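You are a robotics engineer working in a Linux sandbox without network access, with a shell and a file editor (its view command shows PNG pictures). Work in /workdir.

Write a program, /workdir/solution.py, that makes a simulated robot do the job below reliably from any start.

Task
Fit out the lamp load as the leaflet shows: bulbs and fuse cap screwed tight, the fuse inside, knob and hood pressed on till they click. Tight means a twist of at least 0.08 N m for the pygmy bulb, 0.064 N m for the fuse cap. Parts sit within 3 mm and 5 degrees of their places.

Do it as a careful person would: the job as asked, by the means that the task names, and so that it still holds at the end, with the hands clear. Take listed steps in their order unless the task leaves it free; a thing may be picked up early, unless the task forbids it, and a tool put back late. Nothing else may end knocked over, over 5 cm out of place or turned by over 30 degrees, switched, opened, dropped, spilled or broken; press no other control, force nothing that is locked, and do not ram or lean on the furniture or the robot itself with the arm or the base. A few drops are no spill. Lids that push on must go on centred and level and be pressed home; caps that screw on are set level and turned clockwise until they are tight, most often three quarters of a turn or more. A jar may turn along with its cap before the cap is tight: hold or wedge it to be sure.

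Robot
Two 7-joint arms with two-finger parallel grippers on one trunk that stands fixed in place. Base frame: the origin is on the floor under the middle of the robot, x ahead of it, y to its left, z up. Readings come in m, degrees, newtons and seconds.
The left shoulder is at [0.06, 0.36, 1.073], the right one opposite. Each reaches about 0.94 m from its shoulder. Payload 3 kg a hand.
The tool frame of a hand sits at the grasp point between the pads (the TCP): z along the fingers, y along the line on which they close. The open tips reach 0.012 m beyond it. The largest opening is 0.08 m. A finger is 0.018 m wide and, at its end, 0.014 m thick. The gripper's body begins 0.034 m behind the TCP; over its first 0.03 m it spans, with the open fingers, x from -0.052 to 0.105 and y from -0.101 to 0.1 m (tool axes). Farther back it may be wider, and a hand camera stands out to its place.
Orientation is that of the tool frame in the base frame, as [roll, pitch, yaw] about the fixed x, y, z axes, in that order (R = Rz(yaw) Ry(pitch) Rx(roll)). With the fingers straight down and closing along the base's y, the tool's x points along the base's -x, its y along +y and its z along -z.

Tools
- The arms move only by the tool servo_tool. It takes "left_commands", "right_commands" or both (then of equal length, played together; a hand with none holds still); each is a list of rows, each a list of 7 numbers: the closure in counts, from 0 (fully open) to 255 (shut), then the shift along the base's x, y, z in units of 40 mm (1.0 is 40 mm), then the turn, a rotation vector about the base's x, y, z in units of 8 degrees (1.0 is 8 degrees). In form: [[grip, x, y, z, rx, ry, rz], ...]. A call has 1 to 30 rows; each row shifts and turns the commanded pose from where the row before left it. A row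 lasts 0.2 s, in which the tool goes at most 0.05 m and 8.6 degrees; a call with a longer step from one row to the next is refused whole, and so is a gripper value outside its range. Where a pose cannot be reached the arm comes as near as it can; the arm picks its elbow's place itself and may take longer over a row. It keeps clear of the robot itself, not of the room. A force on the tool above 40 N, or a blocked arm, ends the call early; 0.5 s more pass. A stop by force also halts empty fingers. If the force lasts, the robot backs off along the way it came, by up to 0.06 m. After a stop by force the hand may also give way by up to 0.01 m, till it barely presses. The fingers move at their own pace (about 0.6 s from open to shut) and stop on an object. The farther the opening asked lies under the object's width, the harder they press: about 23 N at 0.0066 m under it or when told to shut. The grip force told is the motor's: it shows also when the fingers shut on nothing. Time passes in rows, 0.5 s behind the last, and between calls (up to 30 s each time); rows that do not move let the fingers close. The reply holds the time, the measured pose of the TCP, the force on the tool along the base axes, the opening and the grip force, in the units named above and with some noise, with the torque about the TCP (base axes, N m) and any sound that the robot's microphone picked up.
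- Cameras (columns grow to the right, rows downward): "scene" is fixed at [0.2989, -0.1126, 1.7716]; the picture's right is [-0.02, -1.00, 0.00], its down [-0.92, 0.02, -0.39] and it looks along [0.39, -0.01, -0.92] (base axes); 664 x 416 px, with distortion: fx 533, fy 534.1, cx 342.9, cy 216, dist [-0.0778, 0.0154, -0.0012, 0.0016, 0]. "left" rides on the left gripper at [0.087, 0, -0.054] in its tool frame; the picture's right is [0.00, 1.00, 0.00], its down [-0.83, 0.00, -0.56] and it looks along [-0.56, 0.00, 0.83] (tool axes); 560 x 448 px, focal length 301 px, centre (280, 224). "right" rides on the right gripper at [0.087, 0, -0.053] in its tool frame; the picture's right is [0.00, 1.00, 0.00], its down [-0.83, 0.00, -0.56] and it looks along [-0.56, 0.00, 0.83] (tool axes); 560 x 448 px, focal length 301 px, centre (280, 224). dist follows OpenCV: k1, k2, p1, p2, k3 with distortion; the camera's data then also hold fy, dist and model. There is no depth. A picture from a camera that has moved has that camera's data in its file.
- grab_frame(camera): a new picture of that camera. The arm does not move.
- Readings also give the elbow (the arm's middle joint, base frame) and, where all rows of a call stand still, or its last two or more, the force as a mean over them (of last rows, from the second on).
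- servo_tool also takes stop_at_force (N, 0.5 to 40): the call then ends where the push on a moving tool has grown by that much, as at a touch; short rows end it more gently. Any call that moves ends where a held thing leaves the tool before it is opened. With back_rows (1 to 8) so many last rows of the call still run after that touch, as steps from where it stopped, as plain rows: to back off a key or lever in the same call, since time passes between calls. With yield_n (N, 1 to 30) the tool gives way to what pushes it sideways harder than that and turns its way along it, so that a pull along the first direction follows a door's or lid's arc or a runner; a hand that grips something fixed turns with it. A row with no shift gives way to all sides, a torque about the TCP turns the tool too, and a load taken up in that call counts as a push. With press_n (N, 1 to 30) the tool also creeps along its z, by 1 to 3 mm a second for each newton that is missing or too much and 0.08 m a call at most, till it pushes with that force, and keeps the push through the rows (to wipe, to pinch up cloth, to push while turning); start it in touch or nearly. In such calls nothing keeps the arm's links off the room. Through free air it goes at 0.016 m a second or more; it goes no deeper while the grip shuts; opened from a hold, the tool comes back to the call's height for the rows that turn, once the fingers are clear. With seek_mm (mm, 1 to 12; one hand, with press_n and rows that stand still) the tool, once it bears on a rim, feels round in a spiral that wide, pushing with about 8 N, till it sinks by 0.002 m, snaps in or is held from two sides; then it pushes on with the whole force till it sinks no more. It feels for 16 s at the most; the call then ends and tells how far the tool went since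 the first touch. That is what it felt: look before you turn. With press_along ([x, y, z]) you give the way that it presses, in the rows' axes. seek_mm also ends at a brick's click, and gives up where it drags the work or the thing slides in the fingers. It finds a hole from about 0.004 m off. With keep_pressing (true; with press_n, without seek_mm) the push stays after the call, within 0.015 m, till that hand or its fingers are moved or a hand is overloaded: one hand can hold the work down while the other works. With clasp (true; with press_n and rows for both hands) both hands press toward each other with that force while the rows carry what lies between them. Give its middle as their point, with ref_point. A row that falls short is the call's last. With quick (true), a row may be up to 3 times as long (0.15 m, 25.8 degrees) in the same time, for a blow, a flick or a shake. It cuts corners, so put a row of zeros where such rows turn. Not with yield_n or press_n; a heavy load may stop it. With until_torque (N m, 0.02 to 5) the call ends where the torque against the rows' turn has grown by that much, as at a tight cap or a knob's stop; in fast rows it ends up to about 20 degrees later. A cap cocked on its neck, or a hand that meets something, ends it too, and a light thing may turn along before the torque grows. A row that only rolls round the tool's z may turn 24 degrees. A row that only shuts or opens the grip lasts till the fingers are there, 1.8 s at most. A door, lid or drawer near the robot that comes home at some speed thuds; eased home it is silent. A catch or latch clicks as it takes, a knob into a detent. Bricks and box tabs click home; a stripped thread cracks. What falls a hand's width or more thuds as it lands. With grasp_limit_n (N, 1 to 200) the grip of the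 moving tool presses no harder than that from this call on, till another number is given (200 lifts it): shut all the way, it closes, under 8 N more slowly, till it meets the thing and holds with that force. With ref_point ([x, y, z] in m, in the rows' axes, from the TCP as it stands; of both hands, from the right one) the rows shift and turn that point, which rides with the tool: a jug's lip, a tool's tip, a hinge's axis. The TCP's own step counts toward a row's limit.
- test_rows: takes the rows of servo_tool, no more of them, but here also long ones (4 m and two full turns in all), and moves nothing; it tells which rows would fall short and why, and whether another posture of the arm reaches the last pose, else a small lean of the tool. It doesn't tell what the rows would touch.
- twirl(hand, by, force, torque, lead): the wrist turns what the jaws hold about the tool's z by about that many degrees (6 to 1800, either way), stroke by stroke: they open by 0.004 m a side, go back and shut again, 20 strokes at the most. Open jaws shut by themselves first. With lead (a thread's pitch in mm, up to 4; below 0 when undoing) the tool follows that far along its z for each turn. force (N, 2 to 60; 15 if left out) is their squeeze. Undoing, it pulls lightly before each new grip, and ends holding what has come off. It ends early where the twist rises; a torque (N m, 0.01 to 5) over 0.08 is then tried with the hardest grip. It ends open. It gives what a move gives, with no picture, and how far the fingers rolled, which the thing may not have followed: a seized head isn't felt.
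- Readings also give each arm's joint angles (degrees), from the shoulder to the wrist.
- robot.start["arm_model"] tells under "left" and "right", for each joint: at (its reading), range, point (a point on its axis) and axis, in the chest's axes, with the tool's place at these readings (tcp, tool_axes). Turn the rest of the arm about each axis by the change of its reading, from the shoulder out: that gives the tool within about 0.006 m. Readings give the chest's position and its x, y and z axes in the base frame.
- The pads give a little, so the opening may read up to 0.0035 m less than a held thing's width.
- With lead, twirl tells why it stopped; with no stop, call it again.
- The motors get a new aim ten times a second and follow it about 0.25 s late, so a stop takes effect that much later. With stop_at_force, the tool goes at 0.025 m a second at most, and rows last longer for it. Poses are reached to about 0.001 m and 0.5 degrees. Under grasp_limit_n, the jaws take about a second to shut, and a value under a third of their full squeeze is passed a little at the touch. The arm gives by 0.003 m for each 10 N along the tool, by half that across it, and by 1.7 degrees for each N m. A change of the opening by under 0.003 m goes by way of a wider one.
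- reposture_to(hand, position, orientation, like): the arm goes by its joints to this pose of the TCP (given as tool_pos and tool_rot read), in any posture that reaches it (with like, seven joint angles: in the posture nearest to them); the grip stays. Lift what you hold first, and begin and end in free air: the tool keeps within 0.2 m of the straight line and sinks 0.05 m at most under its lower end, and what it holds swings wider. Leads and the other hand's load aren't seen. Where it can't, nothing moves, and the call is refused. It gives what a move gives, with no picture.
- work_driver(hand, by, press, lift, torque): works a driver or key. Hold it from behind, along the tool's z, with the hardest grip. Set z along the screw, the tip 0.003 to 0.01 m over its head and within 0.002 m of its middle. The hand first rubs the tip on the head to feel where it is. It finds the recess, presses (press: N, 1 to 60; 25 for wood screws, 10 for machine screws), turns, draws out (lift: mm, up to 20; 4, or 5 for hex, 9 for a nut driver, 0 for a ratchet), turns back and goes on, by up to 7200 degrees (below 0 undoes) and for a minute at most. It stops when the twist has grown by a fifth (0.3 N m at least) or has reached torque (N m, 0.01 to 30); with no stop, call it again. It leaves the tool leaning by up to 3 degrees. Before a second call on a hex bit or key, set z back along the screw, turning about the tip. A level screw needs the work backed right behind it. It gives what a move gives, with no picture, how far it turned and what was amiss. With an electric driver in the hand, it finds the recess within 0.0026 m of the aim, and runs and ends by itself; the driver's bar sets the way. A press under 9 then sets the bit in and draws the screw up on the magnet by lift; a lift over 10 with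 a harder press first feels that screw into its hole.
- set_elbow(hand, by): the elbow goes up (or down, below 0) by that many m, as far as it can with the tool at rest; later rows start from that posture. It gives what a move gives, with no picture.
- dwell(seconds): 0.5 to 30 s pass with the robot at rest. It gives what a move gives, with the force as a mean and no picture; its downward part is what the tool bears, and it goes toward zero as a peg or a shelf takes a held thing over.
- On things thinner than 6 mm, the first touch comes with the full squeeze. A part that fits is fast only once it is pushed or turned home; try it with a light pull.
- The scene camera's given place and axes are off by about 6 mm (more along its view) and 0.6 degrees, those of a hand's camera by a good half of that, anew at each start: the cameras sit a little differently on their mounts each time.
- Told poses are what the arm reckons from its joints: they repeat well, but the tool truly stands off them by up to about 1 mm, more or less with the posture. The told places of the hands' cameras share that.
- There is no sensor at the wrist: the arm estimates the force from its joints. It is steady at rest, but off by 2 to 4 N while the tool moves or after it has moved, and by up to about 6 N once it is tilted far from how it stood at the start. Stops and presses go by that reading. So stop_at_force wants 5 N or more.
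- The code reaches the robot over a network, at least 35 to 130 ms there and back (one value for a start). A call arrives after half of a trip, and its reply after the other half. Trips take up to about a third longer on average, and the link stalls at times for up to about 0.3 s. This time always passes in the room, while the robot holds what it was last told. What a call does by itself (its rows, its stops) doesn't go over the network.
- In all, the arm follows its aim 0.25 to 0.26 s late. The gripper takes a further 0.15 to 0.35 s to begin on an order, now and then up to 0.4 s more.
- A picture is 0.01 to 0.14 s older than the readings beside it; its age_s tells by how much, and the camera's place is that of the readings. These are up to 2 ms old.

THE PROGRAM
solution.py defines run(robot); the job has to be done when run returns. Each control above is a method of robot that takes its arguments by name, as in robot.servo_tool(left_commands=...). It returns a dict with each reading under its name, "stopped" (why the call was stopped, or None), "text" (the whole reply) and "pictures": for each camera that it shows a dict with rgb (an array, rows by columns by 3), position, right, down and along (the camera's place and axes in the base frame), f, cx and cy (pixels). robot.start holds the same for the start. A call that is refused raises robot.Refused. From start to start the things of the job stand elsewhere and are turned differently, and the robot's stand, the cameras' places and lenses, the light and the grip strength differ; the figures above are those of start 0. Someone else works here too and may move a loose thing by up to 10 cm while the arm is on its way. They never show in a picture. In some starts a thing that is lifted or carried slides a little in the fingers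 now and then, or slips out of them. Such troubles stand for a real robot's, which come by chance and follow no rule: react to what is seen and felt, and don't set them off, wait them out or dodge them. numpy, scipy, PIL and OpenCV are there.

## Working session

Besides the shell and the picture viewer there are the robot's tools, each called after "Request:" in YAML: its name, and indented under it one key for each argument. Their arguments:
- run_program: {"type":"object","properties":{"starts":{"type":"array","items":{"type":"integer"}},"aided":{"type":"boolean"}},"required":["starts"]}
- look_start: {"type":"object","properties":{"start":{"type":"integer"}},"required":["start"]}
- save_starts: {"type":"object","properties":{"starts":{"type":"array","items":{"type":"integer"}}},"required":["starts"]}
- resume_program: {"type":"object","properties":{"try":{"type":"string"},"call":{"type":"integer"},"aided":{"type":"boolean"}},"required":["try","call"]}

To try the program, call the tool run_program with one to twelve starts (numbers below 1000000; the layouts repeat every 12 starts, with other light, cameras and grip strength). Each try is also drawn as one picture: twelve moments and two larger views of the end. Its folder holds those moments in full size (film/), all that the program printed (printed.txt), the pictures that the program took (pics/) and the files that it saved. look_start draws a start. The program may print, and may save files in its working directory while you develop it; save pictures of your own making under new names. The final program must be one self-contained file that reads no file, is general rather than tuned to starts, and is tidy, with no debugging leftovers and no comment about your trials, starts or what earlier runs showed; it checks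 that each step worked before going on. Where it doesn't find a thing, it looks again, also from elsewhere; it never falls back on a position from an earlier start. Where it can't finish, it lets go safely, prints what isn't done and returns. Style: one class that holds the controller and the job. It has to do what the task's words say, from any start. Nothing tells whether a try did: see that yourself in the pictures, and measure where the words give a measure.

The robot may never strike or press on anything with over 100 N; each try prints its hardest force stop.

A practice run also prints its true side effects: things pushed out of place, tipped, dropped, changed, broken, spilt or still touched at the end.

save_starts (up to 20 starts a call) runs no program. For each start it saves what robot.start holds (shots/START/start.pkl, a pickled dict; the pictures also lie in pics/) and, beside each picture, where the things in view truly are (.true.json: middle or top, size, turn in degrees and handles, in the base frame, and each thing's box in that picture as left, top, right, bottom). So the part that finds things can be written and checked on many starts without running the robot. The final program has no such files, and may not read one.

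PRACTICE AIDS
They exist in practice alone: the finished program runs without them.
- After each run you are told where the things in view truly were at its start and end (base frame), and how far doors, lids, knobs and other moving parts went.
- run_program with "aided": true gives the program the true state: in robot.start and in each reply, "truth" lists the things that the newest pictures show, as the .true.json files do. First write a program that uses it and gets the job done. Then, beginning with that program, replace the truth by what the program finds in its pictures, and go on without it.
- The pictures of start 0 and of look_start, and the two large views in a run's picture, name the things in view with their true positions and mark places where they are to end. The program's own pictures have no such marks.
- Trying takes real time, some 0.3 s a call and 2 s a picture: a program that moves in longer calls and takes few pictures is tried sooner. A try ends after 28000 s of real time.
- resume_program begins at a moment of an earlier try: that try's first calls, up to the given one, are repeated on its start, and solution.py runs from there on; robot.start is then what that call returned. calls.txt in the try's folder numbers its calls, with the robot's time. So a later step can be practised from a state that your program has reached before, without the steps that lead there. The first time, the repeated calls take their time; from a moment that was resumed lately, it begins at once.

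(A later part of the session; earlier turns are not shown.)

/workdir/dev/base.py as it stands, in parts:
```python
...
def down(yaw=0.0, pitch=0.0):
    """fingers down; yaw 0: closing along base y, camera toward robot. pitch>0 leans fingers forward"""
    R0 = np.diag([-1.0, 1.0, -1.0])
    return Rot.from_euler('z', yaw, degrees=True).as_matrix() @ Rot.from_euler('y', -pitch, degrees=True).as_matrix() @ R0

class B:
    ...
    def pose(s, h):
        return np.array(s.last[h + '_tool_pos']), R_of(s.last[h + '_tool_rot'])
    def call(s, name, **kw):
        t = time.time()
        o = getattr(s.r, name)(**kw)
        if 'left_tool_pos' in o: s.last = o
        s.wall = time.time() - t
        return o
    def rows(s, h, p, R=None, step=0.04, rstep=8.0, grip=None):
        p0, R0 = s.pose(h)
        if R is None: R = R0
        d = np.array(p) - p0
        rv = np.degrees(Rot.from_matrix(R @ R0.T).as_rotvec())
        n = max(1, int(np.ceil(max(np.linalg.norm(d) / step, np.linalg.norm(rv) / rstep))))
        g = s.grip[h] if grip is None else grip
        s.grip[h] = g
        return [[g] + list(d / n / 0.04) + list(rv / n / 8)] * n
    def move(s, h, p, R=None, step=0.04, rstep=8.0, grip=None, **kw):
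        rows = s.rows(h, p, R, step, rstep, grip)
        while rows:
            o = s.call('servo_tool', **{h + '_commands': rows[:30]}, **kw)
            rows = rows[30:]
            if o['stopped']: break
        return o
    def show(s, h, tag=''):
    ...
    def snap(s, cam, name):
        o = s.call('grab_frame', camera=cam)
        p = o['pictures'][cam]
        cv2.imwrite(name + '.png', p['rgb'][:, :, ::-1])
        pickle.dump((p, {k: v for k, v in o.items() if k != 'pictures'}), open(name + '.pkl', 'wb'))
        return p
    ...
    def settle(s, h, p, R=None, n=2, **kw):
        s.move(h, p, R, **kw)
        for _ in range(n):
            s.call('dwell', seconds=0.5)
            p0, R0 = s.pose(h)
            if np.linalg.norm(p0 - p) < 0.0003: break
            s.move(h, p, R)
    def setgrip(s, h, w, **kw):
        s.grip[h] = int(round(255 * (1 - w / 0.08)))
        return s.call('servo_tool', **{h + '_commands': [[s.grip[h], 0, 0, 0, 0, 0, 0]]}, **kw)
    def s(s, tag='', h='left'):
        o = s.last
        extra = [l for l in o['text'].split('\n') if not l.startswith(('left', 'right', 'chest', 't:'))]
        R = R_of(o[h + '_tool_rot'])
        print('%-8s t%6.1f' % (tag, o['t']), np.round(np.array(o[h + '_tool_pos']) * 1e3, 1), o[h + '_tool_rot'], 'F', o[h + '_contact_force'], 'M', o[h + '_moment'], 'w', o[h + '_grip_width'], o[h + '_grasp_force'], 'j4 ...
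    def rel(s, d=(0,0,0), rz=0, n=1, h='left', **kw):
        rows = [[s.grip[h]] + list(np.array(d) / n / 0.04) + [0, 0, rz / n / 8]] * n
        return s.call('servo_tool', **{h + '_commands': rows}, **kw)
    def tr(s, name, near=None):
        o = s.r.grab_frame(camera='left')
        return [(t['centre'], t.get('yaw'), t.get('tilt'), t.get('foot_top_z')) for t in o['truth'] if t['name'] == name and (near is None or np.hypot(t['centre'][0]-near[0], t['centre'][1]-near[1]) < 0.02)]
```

```bash
cd /workdir; cat $(ls -d runs/* | tail -1)/printed.txt | sed "s/'stops so far: 2, the hardest at 40 N'//" | cut -c1-220
```

```text
turn     t  58.1 [817.5  16.  840.7] [179.7, 20.1, 147.4] F [-0.6, -1.1, 1.4] M [-0.1, -0.03, 0.1] w 0.0255 11.1 j4 64.1 []
turn     t  59.1 [817.5  15.9 840.6] [179.8, 20.1, 137.8] F [0.6, -1.2, 0.5] M [0.01, 0.13, 0.01] w 0.0255 10.8 j4 62.9 []
turn     t  60.0 [817.5  15.9 840.6] [179.8, 20.1, 127.7] F [0.0, -1.0, 3.2] M [0.06, 0.14, -0.04] w 0.0255 10.4 j4 60.7 []
turn     t  61.0 [817.5  16.  840.5] [179.9, 20.2, 117.7] F [1.2, -1.9, 1.2] M [-0.18, 0.21, -0.13] w 0.0255 10.6 j4 57.4 []
[([0.817, 0.016, 0.823], -150.0, 0, [0.796, 0.85])]
open     t  62.5 [817.4  16.7 840.2] [179.9, 20.2, 117.7] F [1.4, 1.3, 0.0] M [-0.23, 0.24, -0.04] w 0.0333 0.0 j4 57.5 []
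back     t  65.0 [816.8  17.  839.7] [180.0, 20.1, -162.2] F [2.0, 0.8, -1.5] M [-0.09, 0.17, -0.04] w 0.0333 0.0 j4 55.7 []
shut     t  66.3 [816.8  16.4 839.9] [-179.9, 20.1, -162.3] F [1.9, 0.3, -0.9] M [-0.09, 0.14, -0.1] w 0.0255 10.6 j4 55.5 []
turn     t  68.5 [816.9  16.6 839.6] [-180.0, 20.2, 157.8] F [1.6, -0.1, 0.8] M [-0.14, 0.13, -0.12] w 0.0255 10.2 j4 64.6 []
turn     t  71.5 [817.   16.6 839.4] [179.9, 20.2, 117.7] F [0.7, -0.3, -1.3] M [-0.17, -0.04, 0.03] w 0.0255 11.0 j4 57.5 []
[([0.817, 0.016, 0.822], 131.0, 0, [0.795, 0.849])]
open     t  72.7 [817.1  16.5 840.4] [179.9, 20.1, 117.7] F [1.2, 0.8, -0.4] M [-0.16, 0.09, 0.1] w 0.0326 0.0 j4 57.5 []
back     t  75.2 [816.8  16.7 840.5] [179.8, 20.1, -162.2] F [1.8, 0.4, -0.2] M [-0.02, 0.04, 0.04] w 0.0326 0.1 j4 55.4 []
shut     t  77.3 [816.8  16.1 840.9] [179.8, 20.1, -162.3] F [-2.3, 0.3, 1.8] M [-0.04, -0.01, -0.03] w 0.0252 10.8 j4 55.2 []
turn     t  79.5 [816.7  16.4 840.6] [179.8, 20.3, 157.6] F [0.1, -1.6, 2.2] M [-0.04, 0.08, -0.05] w 0.0252 11.0 j4 64.9 []
turn     t  81.6 [817.   16.6 840.3] [179.8, 20.3, 117.6] F [-1.4, -1.3, 2.0] M [-0.06, 0.05, -0.01] w 0.0252 11.1 j4 57.8 []
[([0.817, 0.016, 0.821], 51.0, 0, [0.794, 0.848])]
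open     t  82.8 [817.5  17.3 839.9] [179.9, 20.3, 117.6] F [0.3, -0.9, -0.5] M [0.01, 0.04, 0.02] w 0.0333 0.1 j4 57.6 []
back     t  85.4 [817.   17.5 840.3] [-179.9, 20.0, -162.1] F [2.1, 0.6, 1.3] M [-0.12, 0.24, 0.08] w 0.0333 0.1 j4 55.5 []
shut     t  86.7 [817.   16.3 840.1] [-180.0, 20.0, -162.2] F [0.5, 0.0, -0.2] M [-0.08, 0.07, 0.1] w 0.0252 10.4 j4 55.3 []
turn     t  88.8 [817.   16.3 839.8] [-179.9, 20.1, 157.8] F [1.1, 1.8, 0.9] M [-0.3, 0.14, -0.01] w 0.0252 10.7 j4 64.5 []
turn     t  91.1 [816.9  16.6 839.3] [180.0, 20.3, 117.7] F [3.6, -2.5, -1.3] M [-0.23, 0.15, -0.1] w 0.0252 10.3 j4 57.6 []
[([0.817, 0.016, 0.821], -30.0, 0, [0.794, 0.848])]
open     t  92.3 [817.2  16.9 840.2] [-180.0, 20.2, 117.7] F [2.2, 0.8, 0.8] M [-0.15, 0.08, -0.09] w 0.0333 0.1 j4 57.6 []
back     t  94.8 [817.5  16.7 840.2] [179.7, 20.2, -162.2] F [2.3, 1.0, -1.0] M [-0.13, 0.15, -0.04] w 0.0333 0.0 j4 54.8 []
shut     t  96.4 [817.6  16.4 840. ] [179.7, 20.2, -162.2] F [1.3, 1.1, -0.7] M [-0.22, 0.05, -0.03] w 0.0252 11.0 j4 54.8 []
turn     t  98.5 [817.7  16.2 839.7] [179.9, 20.1, 157.7] F [1.4, -0.9, 0.2] M [-0.07, 0.11, 0.03] w 0.0252 10.9 j4 64.1 []
turn     t 100.7 [817.4  16.  839.4] [180.0, 20.2, 117.7] F [1.8, -3.9, -0.1] M [-0.05, 0.2, -0.01] w 0.0252 10.6 j4 57.1 []
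[([0.817, 0.016, 0.82], -111.0, 0, [0.793, 0.847])]
open     t 101.9 [817.4  17.  840.5] [180.0, 20.2, 117.7] F [2.8, 0.3, 0.0] M [-0.11, 0.33, -0.05] w 0.033 0.0 j4 57.4 []
back     t 104.4 [816.8  16.2 839.7] [179.7, 20.1, -162.1] F [0.5, 0.2, -0.7] M [-0.17, -0.1, 0.0] w 0.033 0.0 j4 55.0 []
shut     t 105.8 [816.8  16.3 839.7] [179.7, 20.1, -162.2] F [0.5, -0.8, -1.7] M [-0.05, -0.13, 0.02] w 0.0248 11.3 j4 55.0 []
turn     t 107.9 [816.8  16.5 839.4] [179.8, 20.2, 157.5] F [-0.2, -0.9, -1.3] M [-0.12, 0.05, 0.03] w 0.0248 11.9 j4 64.6 []
turn     t 110.0 [816.9  16.6 839.2] [179.8, 20.1, 117.8] F [3.3, -0.2, -0.3] M [-0.07, 0.31, -0.03] w 0.0248 11.5 j4 57.7 []
[([0.817, 0.016, 0.82], 169.0, 0, [0.793, 0.847])]
open     t 111.2 [817.1  16.5 839.6] [179.8, 20.1, 117.8] F [1.8, -1.3, -0.1] M [0.07, 0.12, 0.06] w 0.033 0.1 j4 57.5 []
back     t 113.8 [817.3  16.3 839.9] [179.7, 20.0, -161.9] F [1.1, 0.5, -0.3] M [-0.03, 0.02, -0.07] w 0.033 0.1 j4 54.5 []
shut     t 115.1 [817.1  16.4 839.9] [179.7, 20.0, -162.5] F [0.6, 2.3, -0.6] M [-0.22, 0.03, -0.1] w 0.0252 11.2 j4 54.9 []
turn     t 117.3 [817.1  16.4 839.7] [179.8, 20.2, 157.6] F [1.0, 0.0, -1.1] M [-0.18, 0.04, -0.02] w 0.0252 11.0 j4 64.5 []
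turn     t 119.4 [817.1  16.3 839.4] [-180.0, 20.0, 117.9] F [1.9, 0.2, 1.1] M [-0.19, 0.33, -0.01] w 0.0252 10.5 j4 57.2 []
[([0.817, 0.016, 0.819], 90.0, 0, [0.792, 0.846])]
open     t 120.8 [817.2  17.3 840.3] [-180.0, 20.0, 117.9] F [1.9, -0.8, 0.2] M [0.0, 0.27, 0.05] w 0.033 0.1 j4 57.3 []
back     t 123.4 [817.   17.6 840.5] [179.8, 20.1, -162.1] F [0.0, 0.6, -0.4] M [-0.02, -0.04, 0.08] w 0.033 0.1 j4 55.2 []
shut     t 124.9 [817.   16.8 840.4] [179.8, 20.1, -162.2] F [0.7, 0.9, -0.7] M [-0.13, 0.03, 0.1] w 0.0252 10.1 j4 55.0 []
turn     t 127.0 [816.9  16.4 839.7] [179.8, 20.3, 157.7] F [0.6, -0.5, 0.5] M [-0.15, 0.17, 0.01] w 0.0252 10.9 j4 64.6 []
turn     t 129.2 [816.8  16.3 839.5] [179.9, 20.1, 117.7] F [2.4, -0.8, -1.5] M [-0.32, 0.21, -0.07] w 0.0252 10.4 j4 57.3 []
[([0.817, 0.016, 0.818], 10.0, 0, [0.791, 0.845])]
open     t 130.7 [817.2  17.3 839.7] [179.9, 20.1, 117.7] F [1.5, 1.3, -1.6] M [-0.23, 0.14, -0.02] w 0.033 0.0 j4 57.5 []
back     t 133.2 [817.   16.9 839.5] [-179.9, 20.0, -162.0] F [0.8, -1.1, 0.0] M [0.06, 0.06, 0.08] w 0.033 0.1 j4 55.5 []
shut     t 134.8 [816.9  16.4 839.7] [180.0, 20.0, -162.1] F [-0.6, -1.2, -0.2] M [0.05, -0.1, 0.09] w 0.0252 11.1 j4 55.3 []
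turn     t 136.9 [816.9  16.4 839.4] [180.0, 20.1, 157.8] F [0.5, 0.4, -0.7] M [-0.21, 0.03, -0.02] w 0.0252 11.2 j4 64.5 []
turn     t 139.8 [817.   16.4 839.2] [-180.0, 20.0, 117.9] F [1.4, 0.5, 0.0] M [-0.22, 0.24, -0.06] w 0.0252 10.9 j4 57.4 []
[([0.817, 0.016, 0.818], -69.0, 0, [0.791, 0.845])]
open     t 141.8 [817.   16.4 839.8] [-180.0, 20.0, 117.9] F [0.7, -0.4, 0.8] M [-0.04, 0.21, 0.04] w 0.033 0.0 j4 57.3 []
back     t 144.3 [816.9  17.  840.2] [179.8, 20.0, -162.2] F [0.1, -0.4, -0.7] M [0.0, 0.03, 0.07] w 0.033 0.1 j4 55.3 []
shut     t 145.7 [816.6  16.5 840.1] [179.7, 20.0, -162.3] F [-0.5, 0.1, -1.0] M [-0.08, -0.02, 0.03] w 0.0252 10.4 j4 55.1 []
turn     t 147.8 [816.6  16.6 839.8] [179.8, 20.3, 157.5] F [1.8, 0.6, 1.6] M [-0.12, 0.29, 0.07] w 0.0252 10.7 j4 64.8 []
turn     t 150.0 [816.8  16.7 839.6] [180.0, 20.0, 117.6] F [-0.1, -0.4, 0.1] M [-0.14, 0.13, -0.07] w 0.0252 10.6 j4 57.2 []
[([0.817, 0.016, 0.817], -149.0, 0, [0.79, 0.844])]
```

```bash
cd /workdir; cat dev/base.py > solution.py; cat >> solution.py <<'EOF'

def run(robot):
    b = B(robot); h = 'left'; b.grip[h] = 255; b.wall = 0
    S = [0.817, 0.016]
    for k in range(6):
        b.setgrip(h, 0.033)
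        b.rel((0,0,-0.005 if k == 0 else 0), 80, 10); b.s('back')
        b.setgrip(h, 0); b.s('shut')
        for j in range(4):
            b.rel((0,0,-0.00015), -20, 4); b.s('turn')
        print(b.tr('pygmy bulb', S))
    b.snap(h, 'a0')
EOF
cat > dev/last.sh <<'EOF'
#!/bin/bash
cat $(ls -d /workdir/runs/* | tail -1)/printed.txt | sed "s/'stops so far: [^']*'//; s/np.float64//g" | cut -c1-${1:-220}
EOF
chmod +x dev/last.sh
```

```text
(no output)
```

Request:
resume_program:
  try: "runs/006_start0"
  call: 113
  aided: true

```text
start 0: the program ran to its end; ended at 214 s after 49 calls; force stops 0; side effects: load bulb0 is still touched; picture: runs/007_start0/film.png
truly, at the start (base frame, m): slim fuse middle [0.837, 0.224, 0.76], turned -88.0 degrees; pygmy bulb middle [0.696, 0.217, 0.771], turned -88.0 degrees; pygmy bulb middle [0.743, 0.219, 0.771], turned -88.0 degrees; pygmy bulb middle [0.79, 0.221, 0.771], turned -88.0 degrees; fuse cap middle [0.681, 0.076, 0.753], turned -95.0 degrees; cream knob middle [0.687, -0.016, 0.749], turned -91.0 degrees; amber hood middle [0.751, -0.106, 0.78], turned 11.0 degrees; soldering iron middle [0.66, 0.5, 0.802], turned 0.0 degrees; iron cord middle [0.658, 0.429, 0.767]; iron rest middle [0.671, 0.5, 0.789], turned -90.0 degrees; bulb rack middle [0.766, 0.22, 0.748], turned -88.0 degrees
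truly, at the end (base frame, m): pygmy bulb middle [0.817, 0.016, 0.816], turned 70.0 degrees; pygmy bulb middle [0.743, 0.219, 0.771], turned -88.0 degrees; fuse cap middle [0.681, 0.076, 0.753], turned -95.0 degrees; cream knob middle [0.687, -0.016, 0.749], turned -91.0 degrees; amber hood middle [0.751, -0.106, 0.78], turned 11.0 degrees; lamp load case middle [0.795, 0.06, 0.772], turned -90.0 degrees; top drawer unit drawer middle [0.833, 0.06, 0.623], slid to 0.0 (shut 0.0, open 0.485); bulb rack middle [0.766, 0.22, 0.748], turned -88.0 degrees; film capacitor middle [1.083, 0.028, 0.839], turned -71.0 degrees; film capacitor middle [1.083, -0.038, 0.839], turned -108.0 degrees; film capacitor middle [1.083, 0.09, 0.839], turned -99.0 degrees; film capacitor middle [1.083, 0.03, 0.923], turned -98.0 degrees; film capacitor middle [1.095, 0.059, 0.839], turned -85.0 degrees; heat sink middle [1.092, 0.04, 0.759], turned -85.0 degrees; film capacitor middle [1.084, -0.037, 0.923], turned -135.0 degrees; heat sink middle [1.092, 0.08, 0.759], turned -95.0 degrees
truly, parts that move: top drawer unit drawer slides from 0 (shut) to 485 (open) mm: 0 at the start, 0 to 0 on the way, 0 at the end
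 0.13, 0.05] w 0.0252 11.8 j4 64.3 ['stops so far: 2, the hardest at 40 N']
turn     t 191.3 [817.3  16.  834.6] [179.7, 20.4, 138.1] F [4.8, -3.0, -1.6] M [-0.05, 0.21, 0.21] w 0.0252 11.2 j4 63.1 ['stops so far: 2, the hardest at 40 N']
turn     t 192.6 [817.1  16.1 834.7] [-179.9, 20.1, 118.1] F [-0.1, 0.0, 1.0] M [-0.08, 0.3, 0.25] w 0.0252 10.6 j4 56.9 ['stops so far: 2, the hardest at 40 N']
[([0.817, 0.016, 0.816], 70.0, 0, [0.789, 0.843])]
back     t 196.5 [816.8  16.  834.9] [-179.9, 20.4, -162.0] F [0.8, 0.8, -0.8] M [-0.06, 0.01, -0.02] w 0.033 0.1 j4 55.5 ['stops so far: 2, the hardest at 40 N']
shut     t 197.9 [816.8  16.4 835. ] [-180.0, 20.3, -162.0] F [0.3, 1.1, 0.0] M [-0.07, -0.03, -0.04] w 0.0252 10.6 j4 55.6 ['stops so far: 2, the hardest at 40 N']
turn     t 199.2 [816.9  16.6 834.9] [-179.9, 20.2, 177.8] F [1.8, -2.8, -0.4] M [0.0, 0.14, 0.06] w 0.0252 11.3 j4 62.2 ['stops so far: 2, the hardest at 40 N']
turn     t 200.6 [817.3  16.3 834.9] [-180.0, 20.1, 158.0] F [0.5, -0.1, 0.5] M [-0.23, 0.1, 0.15] w 0.0252 11.8 j4 64.1 ['stops so far: 2, the hardest at 40 N']
turn     t 201.9 [817.1  16.2 834.9] [179.8, 20.2, 138.0] F [1.0, -0.1, 0.3] M [-0.17, 0.24, 0.11] w 0.0252 11.8 j4 62.9 ['stops so far: 2, the hardest at 40 N']
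turn     t 203.2 [817.1  16.1 834.9] [179.9, 20.2, 118.1] F [1.5, -0.1, 1.6] M [-0.18, 0.34, 0.22] w 0.0252 11.1 j4 57.4 ['stops so far: 2, the hardest at 40 N']
[([0.817, 0.016, 0.816], 70.0, 0, [0.789, 0.843])]
back     t 207.2 [817.2  16.  834.4] [179.7, 20.1, -162.1] F [2.5, 1.3, 0.7] M [-0.19, 0.33, -0.04] w 0.033 0.0 j4 54.3 ['stops so far: 2, the hardest at 40 N']
shut     t 208.5 [816.8  16.4 834.6] [179.7, 20.2, -162.2] F [1.1, 0.9, 0.9] M [-0.12, 0.2, -0.04] w 0.0252 11.3 j4 54.9 ['stops so far: 2, the hardest at 40 N']
turn     t 209.9 [817.1  16.5 834.6] [179.8, 20.2, 177.8] F [-0.8, 0.2, 1.0] M [-0.1, 0.1, 0.03] w 0.0252 11.9 j4 61.9 ['stops so far: 2, the hardest at 40 N']
turn     t 211.2 [817.3  16.3 834.5] [179.9, 20.0, 157.7] F [0.8, -1.8, -1.0] M [-0.02, 0.02, 0.16] w 0.0252 12.0 j4 63.9 ['stops so far: 2, the hardest at 40 N']
turn     t 212.6 [817.2  16.  834.6] [179.8, 20.2, 137.8] F [0.8, -1.3, -0.3] M [-0.17, 0.06, 0.13] w 0.0252 12.0 j4 62.8 ['stops so far: 2, the hardest at 40 N']
turn     t 214.1 [817.   16.  834.6] [179.8, 20.3, 117.9] F [3.2, -1.1, 0.1] M [-0.3, 0.39, 0.02] w 0.0252 11.1 j4 57.5 ['stops so far: 2, the hardest at 40 N']
[([0.817, 0.016, 0.816], 70.0, 0, [0.789, 0.843])]
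```

```bash
cd /workdir; tail -3 runs/006_start0/calls.txt; dev/last.sh
```

```text
112 147.8 s servo_tool
113 150.0 s servo_tool
114 150.0 s grab_frame
back     t 153.7 [817.3  15.9 834.4] [179.7, 20.2, -162.2] F [3.1, 0.3, -2.0] M [0.0, 0.28, 0.02] w 0.0333 0.0 j4 54.5 []
shut     t 155.0 [817.2  16.4 834.7] [179.6, 20.3, -162.2] F [1.8, 0.2, -0.4] M [0.07, 0.12, 0.05] w 0.0255 11.4 j4 54.7 []
turn     t 156.3 [817.1  16.3 834.6] [179.9, 20.1, 177.7] F [0.4, 0.6, -1.5] M [-0.09, 0.14, -0.03] w 0.0255 10.6 j4 61.7 []
turn     t 157.7 [817.1  16.3 834.5] [179.9, 20.1, 157.9] F [1.5, -0.5, 0.6] M [-0.12, 0.21, -0.08] w 0.0255 10.4 j4 64.1 []
turn     t 159.0 [817.1  16.1 834.4] [179.9, 20.0, 137.8] F [2.3, 0.2, -0.7] M [-0.2, 0.19, -0.03] w 0.0255 10.7 j4 62.6 []
turn     t 160.5 [817.   16.1 834.3] [179.8, 20.1, 117.5] F [0.9, -0.6, -0.2] M [-0.11, 0.26, 0.18] w 0.0255 10.4 j4 57.2 []
[([0.817, 0.016, 0.816], 130.0, 0, [0.789, 0.843])]
back     t 164.5 [817.3  16.6 834.4] [179.9, 20.0, -162.0] F [2.4, 0.1, 0.2] M [-0.22, 0.25, -0.03] w 0.0333 0.0 j4 54.8 []
shut     t 165.9 [816.9  16.6 835. ] [179.9, 20.0, -162.1] F [2.0, -0.3, 0.3] M [-0.09, 0.18, -0.02] w 0.0252 10.6 j4 54.8 []
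turn     t 167.2 [816.8  16.6 834.9] [-180.0, 20.2, 177.8] F [1.7, -0.6, -0.7] M [0.09, 0.18, 0.0] w 0.0252 10.5 j4 62.1 []
turn     t 168.6 [816.8  16.6 834.7] [180.0, 20.2, 157.9] F [1.4, -0.3, -0.5] M [-0.18, 0.08, -0.12] w 0.0252 10.6 j4 64.4 []
turn     t 169.9 [816.9  16.5 834.6] [-179.9, 20.1, 138.2] F [0.4, -0.6, -1.2] M [-0.09, 0.14, 0.09] w 0.0252 10.9 j4 62.8 []
turn     t 171.2 [816.9  16.3 834.7] [180.0, 20.1, 118.1] F [-0.3, -1.7, 0.1] M [0.0, 0.18, 0.16] w 0.0252 10.4 j4 57.2 []
[([0.817, 0.016, 0.816], 70.0, 0, [0.789, 0.843])]
back     t 175.0 [817.1  17.1 835. ] [-179.9, 19.9, -162.1] F [1.5, -1.2, -0.3] M [0.08, 0.19, 0.11] w 0.033 0.1 j4 55.1 []
shut     t 176.3 [816.6  16.5 835.4] [179.8, 20.1, -162.3] F [1.0, 0.2, 2.6] M [-0.09, 0.13, 0.04] w 0.0252 11.0 j4 55.0 []
turn     t 177.7 [816.5  16.6 834.9] [179.8, 20.1, 177.6] F [3.0, -1.8, -1.0] M [-0.04, 0.14, 0.12] w 0.0252 11.3 j4 62.1 []
turn     t 179.0 [816.7  16.6 834.8] [179.9, 20.4, 158.2] F [1.7, 0.8, 0.9] M [-0.24, 0.22, 0.1] w 0.0252 11.7 j4 64.7 []
turn     t 180.4 [817.2  16.2 834.8] [-180.0, 20.1, 138.1] F [0.1, -1.3, -1.0] M [-0.23, 0.07, 0.17] w 0.0252 11.6 j4 62.5 []
turn     t 181.7 [817.   16.1 834.8] [180.0, 20.1, 118.1] F [0.3, -2.4, 0.2] M [0.01, 0.14, 0.33] w 0.0252 11.1 j4 57.1 []
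[([0.817, 0.016, 0.816], 70.0, 0, [0.789, 0.843])]
back     t 185.7 [816.4  16.5 834.3] [179.7, 20.3, -162.3] F [0.6, -1.1, -1.4] M [0.12, 0.07, 0.08] w 0.033 0.0 j4 55.4 []
shut     t 187.2 [816.5  16.3 834.6] [179.7, 20.3, -162.3] F [1.4, -0.8, -2.0] M [0.07, 0.11, 0.07] w 0.0252 10.9 j4 55.3 []
turn     t 188.6 [817.1  16.5 834.5] [179.9, 20.3, 177.8] F [0.6, 1.0, -1.7] M [-0.21, -0.05, -0.04] w 0.0252 11.7 j4 62.1 []
turn     t 189.9 [816.9  16.5 834.5] [179.9, 20.2, 158.0] F [1.2, 0.1, 1.4] M [-0.04, 0.13, 0.05] w 0.0252 11.8 j4 64.3 []
turn     t 191.3 [817.3  16.  834.6] [179.7, 20.4, 138.1] F [4.8, -3.0, -1.6] M [-0.05, 0.21, 0.21] w 0.0252 11.2 j4 63.1 []
turn     t 192.6 [817.1  16.1 834.7] [-179.9, 20.1, 118.1] F [-0.1, 0.0, 1.0] M [-0.08, 0.3, 0.25] w 0.0252 10.6 j4 56.9 []
[([0.817, 0.016, 0.816], 70.0, 0, [0.789, 0.843])]
back     t 196.5 [816.8  16.  834.9] [-179.9, 20.4, -162.0] F [0.8, 0.8, -0.8] M [-0.06, 0.01, -0.02] w 0.033 0.1 j4 55.5 []
shut     t 197.9 [816.8  16.4 835. ] [-180.0, 20.3, -162.0] F [0.3, 1.1, 0.0] M [-0.07, -0.03, -0.04] w 0.0252 10.6 j4 55.6 []
turn     t 199.2 [816.9  16.6 834.9] [-179.9, 20.2, 177.8] F [1.8, -2.8, -0.4] M [0.0, 0.14, 0.06] w 0.0252 11.3 j4 62.2 []
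turn     t 200.6 [817.3  16.3 834.9] [-180.0, 20.1, 158.0] F [0.5, -0.1, 0.5] M [-0.23, 0.1, 0.15] w 0.0252 11.8 j4 64.1 []
turn     t 201.9 [817.1  16.2 834.9] [179.8, 20.2, 138.0] F [1.0, -0.1, 0.3] M [-0.17, 0.24, 0.11] w 0.0252 11.8 j4 62.9 []
turn     t 203.2 [817.1  16.1 834.9] [179.9, 20.2, 118.1] F [1.5, -0.1, 1.6] M [-0.18, 0.34, 0.22] w 0.0252 11.1 j4 57.4 []
[([0.817, 0.016, 0.816], 70.0, 0, [0.789, 0.843])]
back     t 207.2 [817.2  16.  834.4] [179.7, 20.1, -162.1] F [2.5, 1.3, 0.7] M [-0.19, 0.33, -0.04] w 0.033 0.0 j4 54.3 []
shut     t 208.5 [816.8  16.4 834.6] [179.7, 20.2, -162.2] F [1.1, 0.9, 0.9] M [-0.12, 0.2, -0.04] w 0.0252 11.3 j4 54.9 []
turn     t 209.9 [817.1  16.5 834.6] [179.8, 20.2, 177.8] F [-0.8, 0.2, 1.0] M [-0.1, 0.1, 0.03] w 0.0252 11.9 j4 61.9 []
turn     t 211.2 [817.3  16.3 834.5] [179.9, 20.0, 157.7] F [0.8, -1.8, -1.0] M [-0.02, 0.02, 0.16] w 0.0252 12.0 j4 63.9 []
turn     t 212.6 [817.2  16.  834.6] [179.8, 20.2, 137.8] F [0.8, -1.3, -0.3] M [-0.17, 0.06, 0.13] w 0.0252 12.0 j4 62.8 []
turn     t 214.1 [817.   16.  834.6] [179.8, 20.3, 117.9] F [3.2, -1.1, 0.1] M [-0.3, 0.39, 0.02] w 0.0252 11.1 j4 57.5 []
[([0.817, 0.016, 0.816], 70.0, 0, [0.789, 0.843])]
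```

```bash
cd /workdir; python3 - <<'EOF'
s=open('dev/base.py').read()
s=s.replace("""        s.n = 0
""","""        s.n = 0; s.wall = 0
        s.cmd = {h: s.pose(h) for h in ('left', 'right')}
""")
s=s.replace("""        p0, R0 = s.pose(h)
        if R is None: R = R0
        d =""","""        p0, R0 = s.cmd[h]
        if R is None: R = R0
        s.cmd[h] = (np.array(p, float), R)
        d =""")
s=s.replace("""            if o['stopped']: break
""","""            if o['stopped'] or 'stopped in' in o['text']:
                s.cmd[h] = s.pose(h)
                break
""")
s=s.replace("""        for _ in range(n):
            s.call('dwell', seconds=0.5)
            p0, R0 = s.pose(h)
            if np.linalg.norm(p0 - p) < 0.0003: break
            s.move(h, p, R)
""","""        s.call('dwell', seconds=0.5)
""")
s=s.replace("""        return s.call('servo_tool', **{h + '_commands': rows}, **kw)
    def tr""","""        o = s.call('servo_tool', **{h + '_commands': rows}, **kw)
        s.cmd[h] = (s.cmd[h][0] + d, Rot.from_euler('z', rz, degrees=True).as_matrix() @ s.cmd[h][1])
        if o['stopped'] or 'stopped in' in o['text']: s.cmd[h] = s.pose(h)
        return o
    def tr""")
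s=s.replace("j4', o[h + '_joint angles'][3], extra)","j4', o[h + '_joint angles'][3], [e[:100] for e in extra if not e.startswith('stops so')], o['stopped'] and o['stopped'][:20])")
open('dev/base.py','w').write(s)
EOF
cat dev/base.py > solution.py; cat >> solution.py <<'EOF'

def run(robot):
    b = B(robot); h = 'left'; b.grip[h] = 255
    S = [0.817, 0.016]
    b.setgrip(h, 0.033)
    b.rel((0,0,0), 80, 10); b.s('back')
    b.setgrip(h, 0, grasp_limit_n=200); b.s('shut')
    for j in range(4):
        b.rel((0,0,0), -20, 4); b.s('turn')
    print(b.tr('pygmy bulb', S))
    b.setgrip(h, 0.04)
    b.rel((0,0,0.06), 0, 3)
    off = np.array([0.0004, 0.0004, 0])
    # fuse
    R = down(-70, 20)
    P = np.array([0.837, 0.224, 0.775]) + off
    b.setgrip(h, 0.02)
    R = down(-45, 25)
    b.settle(h, P + [0,0,0.12], R); b.settle(h, P + [0,0,0.04], R); b.s('above'); b.snap(h, 'f0')
    R = down(-45, 25)
    b.settle(h, P, R, step=0.005, stop_at_force=8); b.s('at'); b.snap(h, 'f1')
    b.setgrip(h, 0, grasp_limit_n=12); b.s('shut'); b.snap(h, 'f2')
    b.move(h, P + [0,0,0.1], R, step=0.01); b.s('lift'); b.snap(h, 'f3')
    H = np.array([0.7955 - 0.0294, 0.0604 + 0.0579, 0.7955])
    R = down(-20, 25)
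    b.move(h, H + [0,0,0.08], R)
    b.settle(h, H + [0,0,0.036], R); b.s('over'); b.snap(h, 'f4')
    for i in range(8):
        b.rel((0,0,-0.004), 0, 4, stop_at_force=5); b.s('down')
        if 'stopped in' in b.last['text']: break
    b.snap(h, 'f5'); print(b.tr('slim fuse'))
    b.setgrip(h, 0.016); b.rel((0,0,0.05), 0, 5); b.snap(h, 'f6'); print(b.tr('slim fuse'))
    # cap
    P = np.array([0.681, 0.076, 0.764]) + off
    R = down(0, 15)
    b.setgrip(h, 0.04)
    b.move(h, P + [0,0,0.1], R); b.settle(h, P + [0,0,0.04], R); b.snap(h, 'c0')
    b.settle(h, P, R, step=0.005, stop_at_force=8); b.s('at'); b.snap(h, 'c1')
    b.setgrip(h, 0, grasp_limit_n=12); b.s('shut'); b.snap(h, 'c2')
    b.move(h, P + [0,0,0.09], R, step=0.01); b.s('lift'); b.snap(h, 'c3')
    R = down(5, 15)
    b.move(h, H + [0,0,0.058], R); b.settle(h, H + [0,0,0.04], R); b.s('over'); b.snap(h, 'c4')
    for i in range(8):
        b.rel((0,0,-0.004), 0, 4, stop_at_force=5); b.s('down')
        if 'stopped in' in b.last['text']: break
    b.snap(h, 'c5'); print(b.tr('fuse cap'), b.tr('slim fuse'))
    for k in range(12):
        for j in range(3):
            b.rel((0,0,-0.0001), -20, 4); b.s('turn')
        print(b.tr('fuse cap'))
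        b.setgrip(h, 0.033)
        b.rel((0,0,0), 60, 8)
        b.setgrip(h, 0)
    b.snap(h, 'c6')
EOF
```

```text
(no output)
```

Request:
resume_program:
  try: "runs/007_start0"
  call: 160
  aided: true

```text
start 0: the program ran to its end; ended at 391 s after 149 calls; force stops 0; side effects: load fuse cap is still touched; picture: runs/008_start0/film.png
truly, at the start (base frame, m): slim fuse middle [0.837, 0.224, 0.76], turned -88.0 degrees; pygmy bulb middle [0.696, 0.217, 0.771], turned -88.0 degrees; pygmy bulb middle [0.743, 0.219, 0.771], turned -88.0 degrees; pygmy bulb middle [0.79, 0.221, 0.771], turned -88.0 degrees; fuse cap middle [0.681, 0.076, 0.753], turned -95.0 degrees; cream knob middle [0.687, -0.016, 0.749], turned -91.0 degrees; amber hood middle [0.751, -0.106, 0.78], turned 11.0 degrees; soldering iron middle [0.66, 0.5, 0.802], turned 0.0 degrees; iron cord middle [0.658, 0.429, 0.767]; iron rest middle [0.671, 0.5, 0.789], turned -90.0 degrees; bulb rack middle [0.766, 0.22, 0.748], turned -88.0 degrees
truly, at the end (base frame, m): pygmy bulb middle [0.817, 0.016, 0.816], turned 70.0 degrees; pygmy bulb middle [0.745, 0.22, 0.771], turned -87.0 degrees; pygmy bulb middle [0.792, 0.223, 0.771], turned -86.0 degrees; fuse cap middle [0.766, 0.118, 0.801], turned -88.0 degrees; cream knob middle [0.687, -0.016, 0.749], turned -91.0 degrees; amber hood middle [0.751, -0.106, 0.78], turned 11.0 degrees; lamp load case middle [0.795, 0.06, 0.772], turned -90.0 degrees; bulb rack middle [0.767, 0.221, 0.748], turned -87.0 degrees; top drawer unit drawer middle [0.833, 0.06, 0.623], slid to 0.0 (shut 0.0, open 0.485); film capacitor middle [1.083, 0.09, 0.839], turned -99.0 degrees; film capacitor middle [1.083,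 0.157, 0.839], turned -62.0 degrees; iron cord middle [0.658, 0.429, 0.767]; heat sink middle [1.092, 0.08, 0.759], turned -95.0 degrees; film capacitor middle [1.083, 0.028, 0.839], turned -71.0 degrees; heat sink middle [1.092, 0.169, 0.759], turned -80.0 degrees; film capacitor middle [1.083, 0.219, 0.839], turned -90.0 degrees
truly, parts that move: top drawer unit drawer slides from 0 (shut) to 485 (open) mm: 0 at the start, 0 to 0 on the way, 0 at the end; middle left parts cabinet drawer slides from 0 (shut) to 125 (open) mm: 0 at the start, 0 to 0 on the way, 0 at the end; top left parts cabinet drawer slides from 0 (shut) to 125 (open) mm: 0 at the start, 0 to 0 on the way, 0 at the end; temperature dial turns from 0 (shut) to 240 (open) degrees: 0 at the start, 0 to 0 on the way, 0 at the end; middle drawer unit drawer slides from 0 (shut) to 485 (open) mm: 0 at the start, 0 to 0 on the way, 0 at the end
66.1 118.1 814.5] [-180.0, 15.1, 145.2] F [0.9, 0.2, -0.5] M [-0.24, 0.05, 0.1] w 0.0235 11.3 j4 89.5 [] None
turn     t 342.0 [766.  118.  814.4] [180.0, 15.2, 125.1] F [2.2, -3.0, 0.1] M [-0.18, 0.29, 0.04] w 0.0235 10.8 j4 87.4 [] None
[([0.766, 0.118, 0.802], -149.0, 0, [0.789, 0.816])]
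turn     t 348.1 [767.2 118.4 814.9] [179.9, 15.4, 165.1] F [1.0, -0.2, -1.0] M [-0.1, 0.16, -0.02] w 0.0235 11.7 j4 90.2 [] None
turn     t 349.4 [767.  118.  814.8] [-179.9, 15.1, 145.1] F [3.7, -2.2, 1.1] M [-0.18, 0.41, -0.06] w 0.0235 11.3 j4 89.4 [] None
turn     t 350.8 [766.5 117.4 814.5] [-179.8, 15.2, 125.0] F [0.6, -2.5, -1.2] M [-0.12, 0.22, 0.04] w 0.0235 11.6 j4 87.1 [] None
[([0.766, 0.118, 0.802], 151.0, 0, [0.788, 0.815])]
turn     t 357.1 [766.6 118.3 814.7] [-179.7, 15.0, 165.1] F [1.6, 1.2, -2.0] M [-0.35, 0.18, 0.0] w 0.0231 11.3 j4 90.1 [] None
turn     t 358.4 [766.4 118.2 815. ] [-179.7, 15.2, 144.9] F [2.1, -2.2, -0.3] M [-0.1, 0.19, 0.06] w 0.0231 10.8 j4 89.6 [] None
turn     t 359.8 [766.2 118.  814.9] [-179.8, 15.2, 125.3] F [0.1, -2.4, -1.0] M [-0.13, 0.06, 0.04] w 0.0231 10.9 j4 87.3 [] None
[([0.766, 0.118, 0.802], 92.0, 0, [0.788, 0.815])]
turn     t 365.8 [766.8 118.3 815.1] [-179.9, 15.4, 165.2] F [0.6, 0.6, -0.7] M [-0.24, 0.0, -0.04] w 0.0235 11.3 j4 90.2 [] None
turn     t 367.2 [766.7 118.  815.1] [-179.8, 15.4, 145.3] F [3.2, -3.2, -1.4] M [-0.08, 0.23, -0.07] w 0.0235 10.6 j4 89.7 [] None
turn     t 368.5 [766.4 117.7 815. ] [-179.9, 15.3, 125.1] F [0.8, -3.7, -1.0] M [0.03, 0.08, 0.12] w 0.0238 10.4 j4 87.3 [] None
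[([0.766, 0.118, 0.801], 31.0, 0, [0.788, 0.815])]
turn     t 374.6 [767.1 118.2 815.2] [179.9, 15.2, 164.9] F [1.5, -0.6, -1.4] M [0.04, 0.07, -0.06] w 0.0235 11.1 j4 89.9 [] None
turn     t 375.9 [767.  117.9 814.9] [-180.0, 15.3, 145.1] F [1.9, -2.1, -1.4] M [-0.18, 0.17, 0.04] w 0.0235 11.7 j4 89.6 [] None
turn     t 377.2 [766.7 117.6 814.8] [180.0, 15.3, 125.2] F [2.2, -2.3, 0.0] M [-0.16, 0.28, 0.02] w 0.0235 11.4 j4 87.3 [] None
[([0.766, 0.118, 0.801], -29.0, 0, [0.788, 0.815])]
turn     t 383.7 [766.2 118.5 815.3] [-180.0, 15.2, 164.9] F [0.2, 1.1, 1.5] M [-0.19, 0.13, -0.08] w 0.0231 11.2 j4 90.2 [] None
turn     t 385.0 [766.1 118.3 815.3] [-180.0, 15.1, 145.0] F [2.4, -1.2, 1.4] M [0.0, 0.18, 0.08] w 0.0231 11.6 j4 89.7 [] None
turn     t 386.4 [765.9 118.3 815.2] [180.0, 15.1, 125.1] F [1.3, 0.7, 0.1] M [-0.24, 0.36, 0.15] w 0.0231 10.9 j4 87.4 [] None
[([0.766, 0.118, 0.801], -88.0, 0, [0.787, 0.814])]
```

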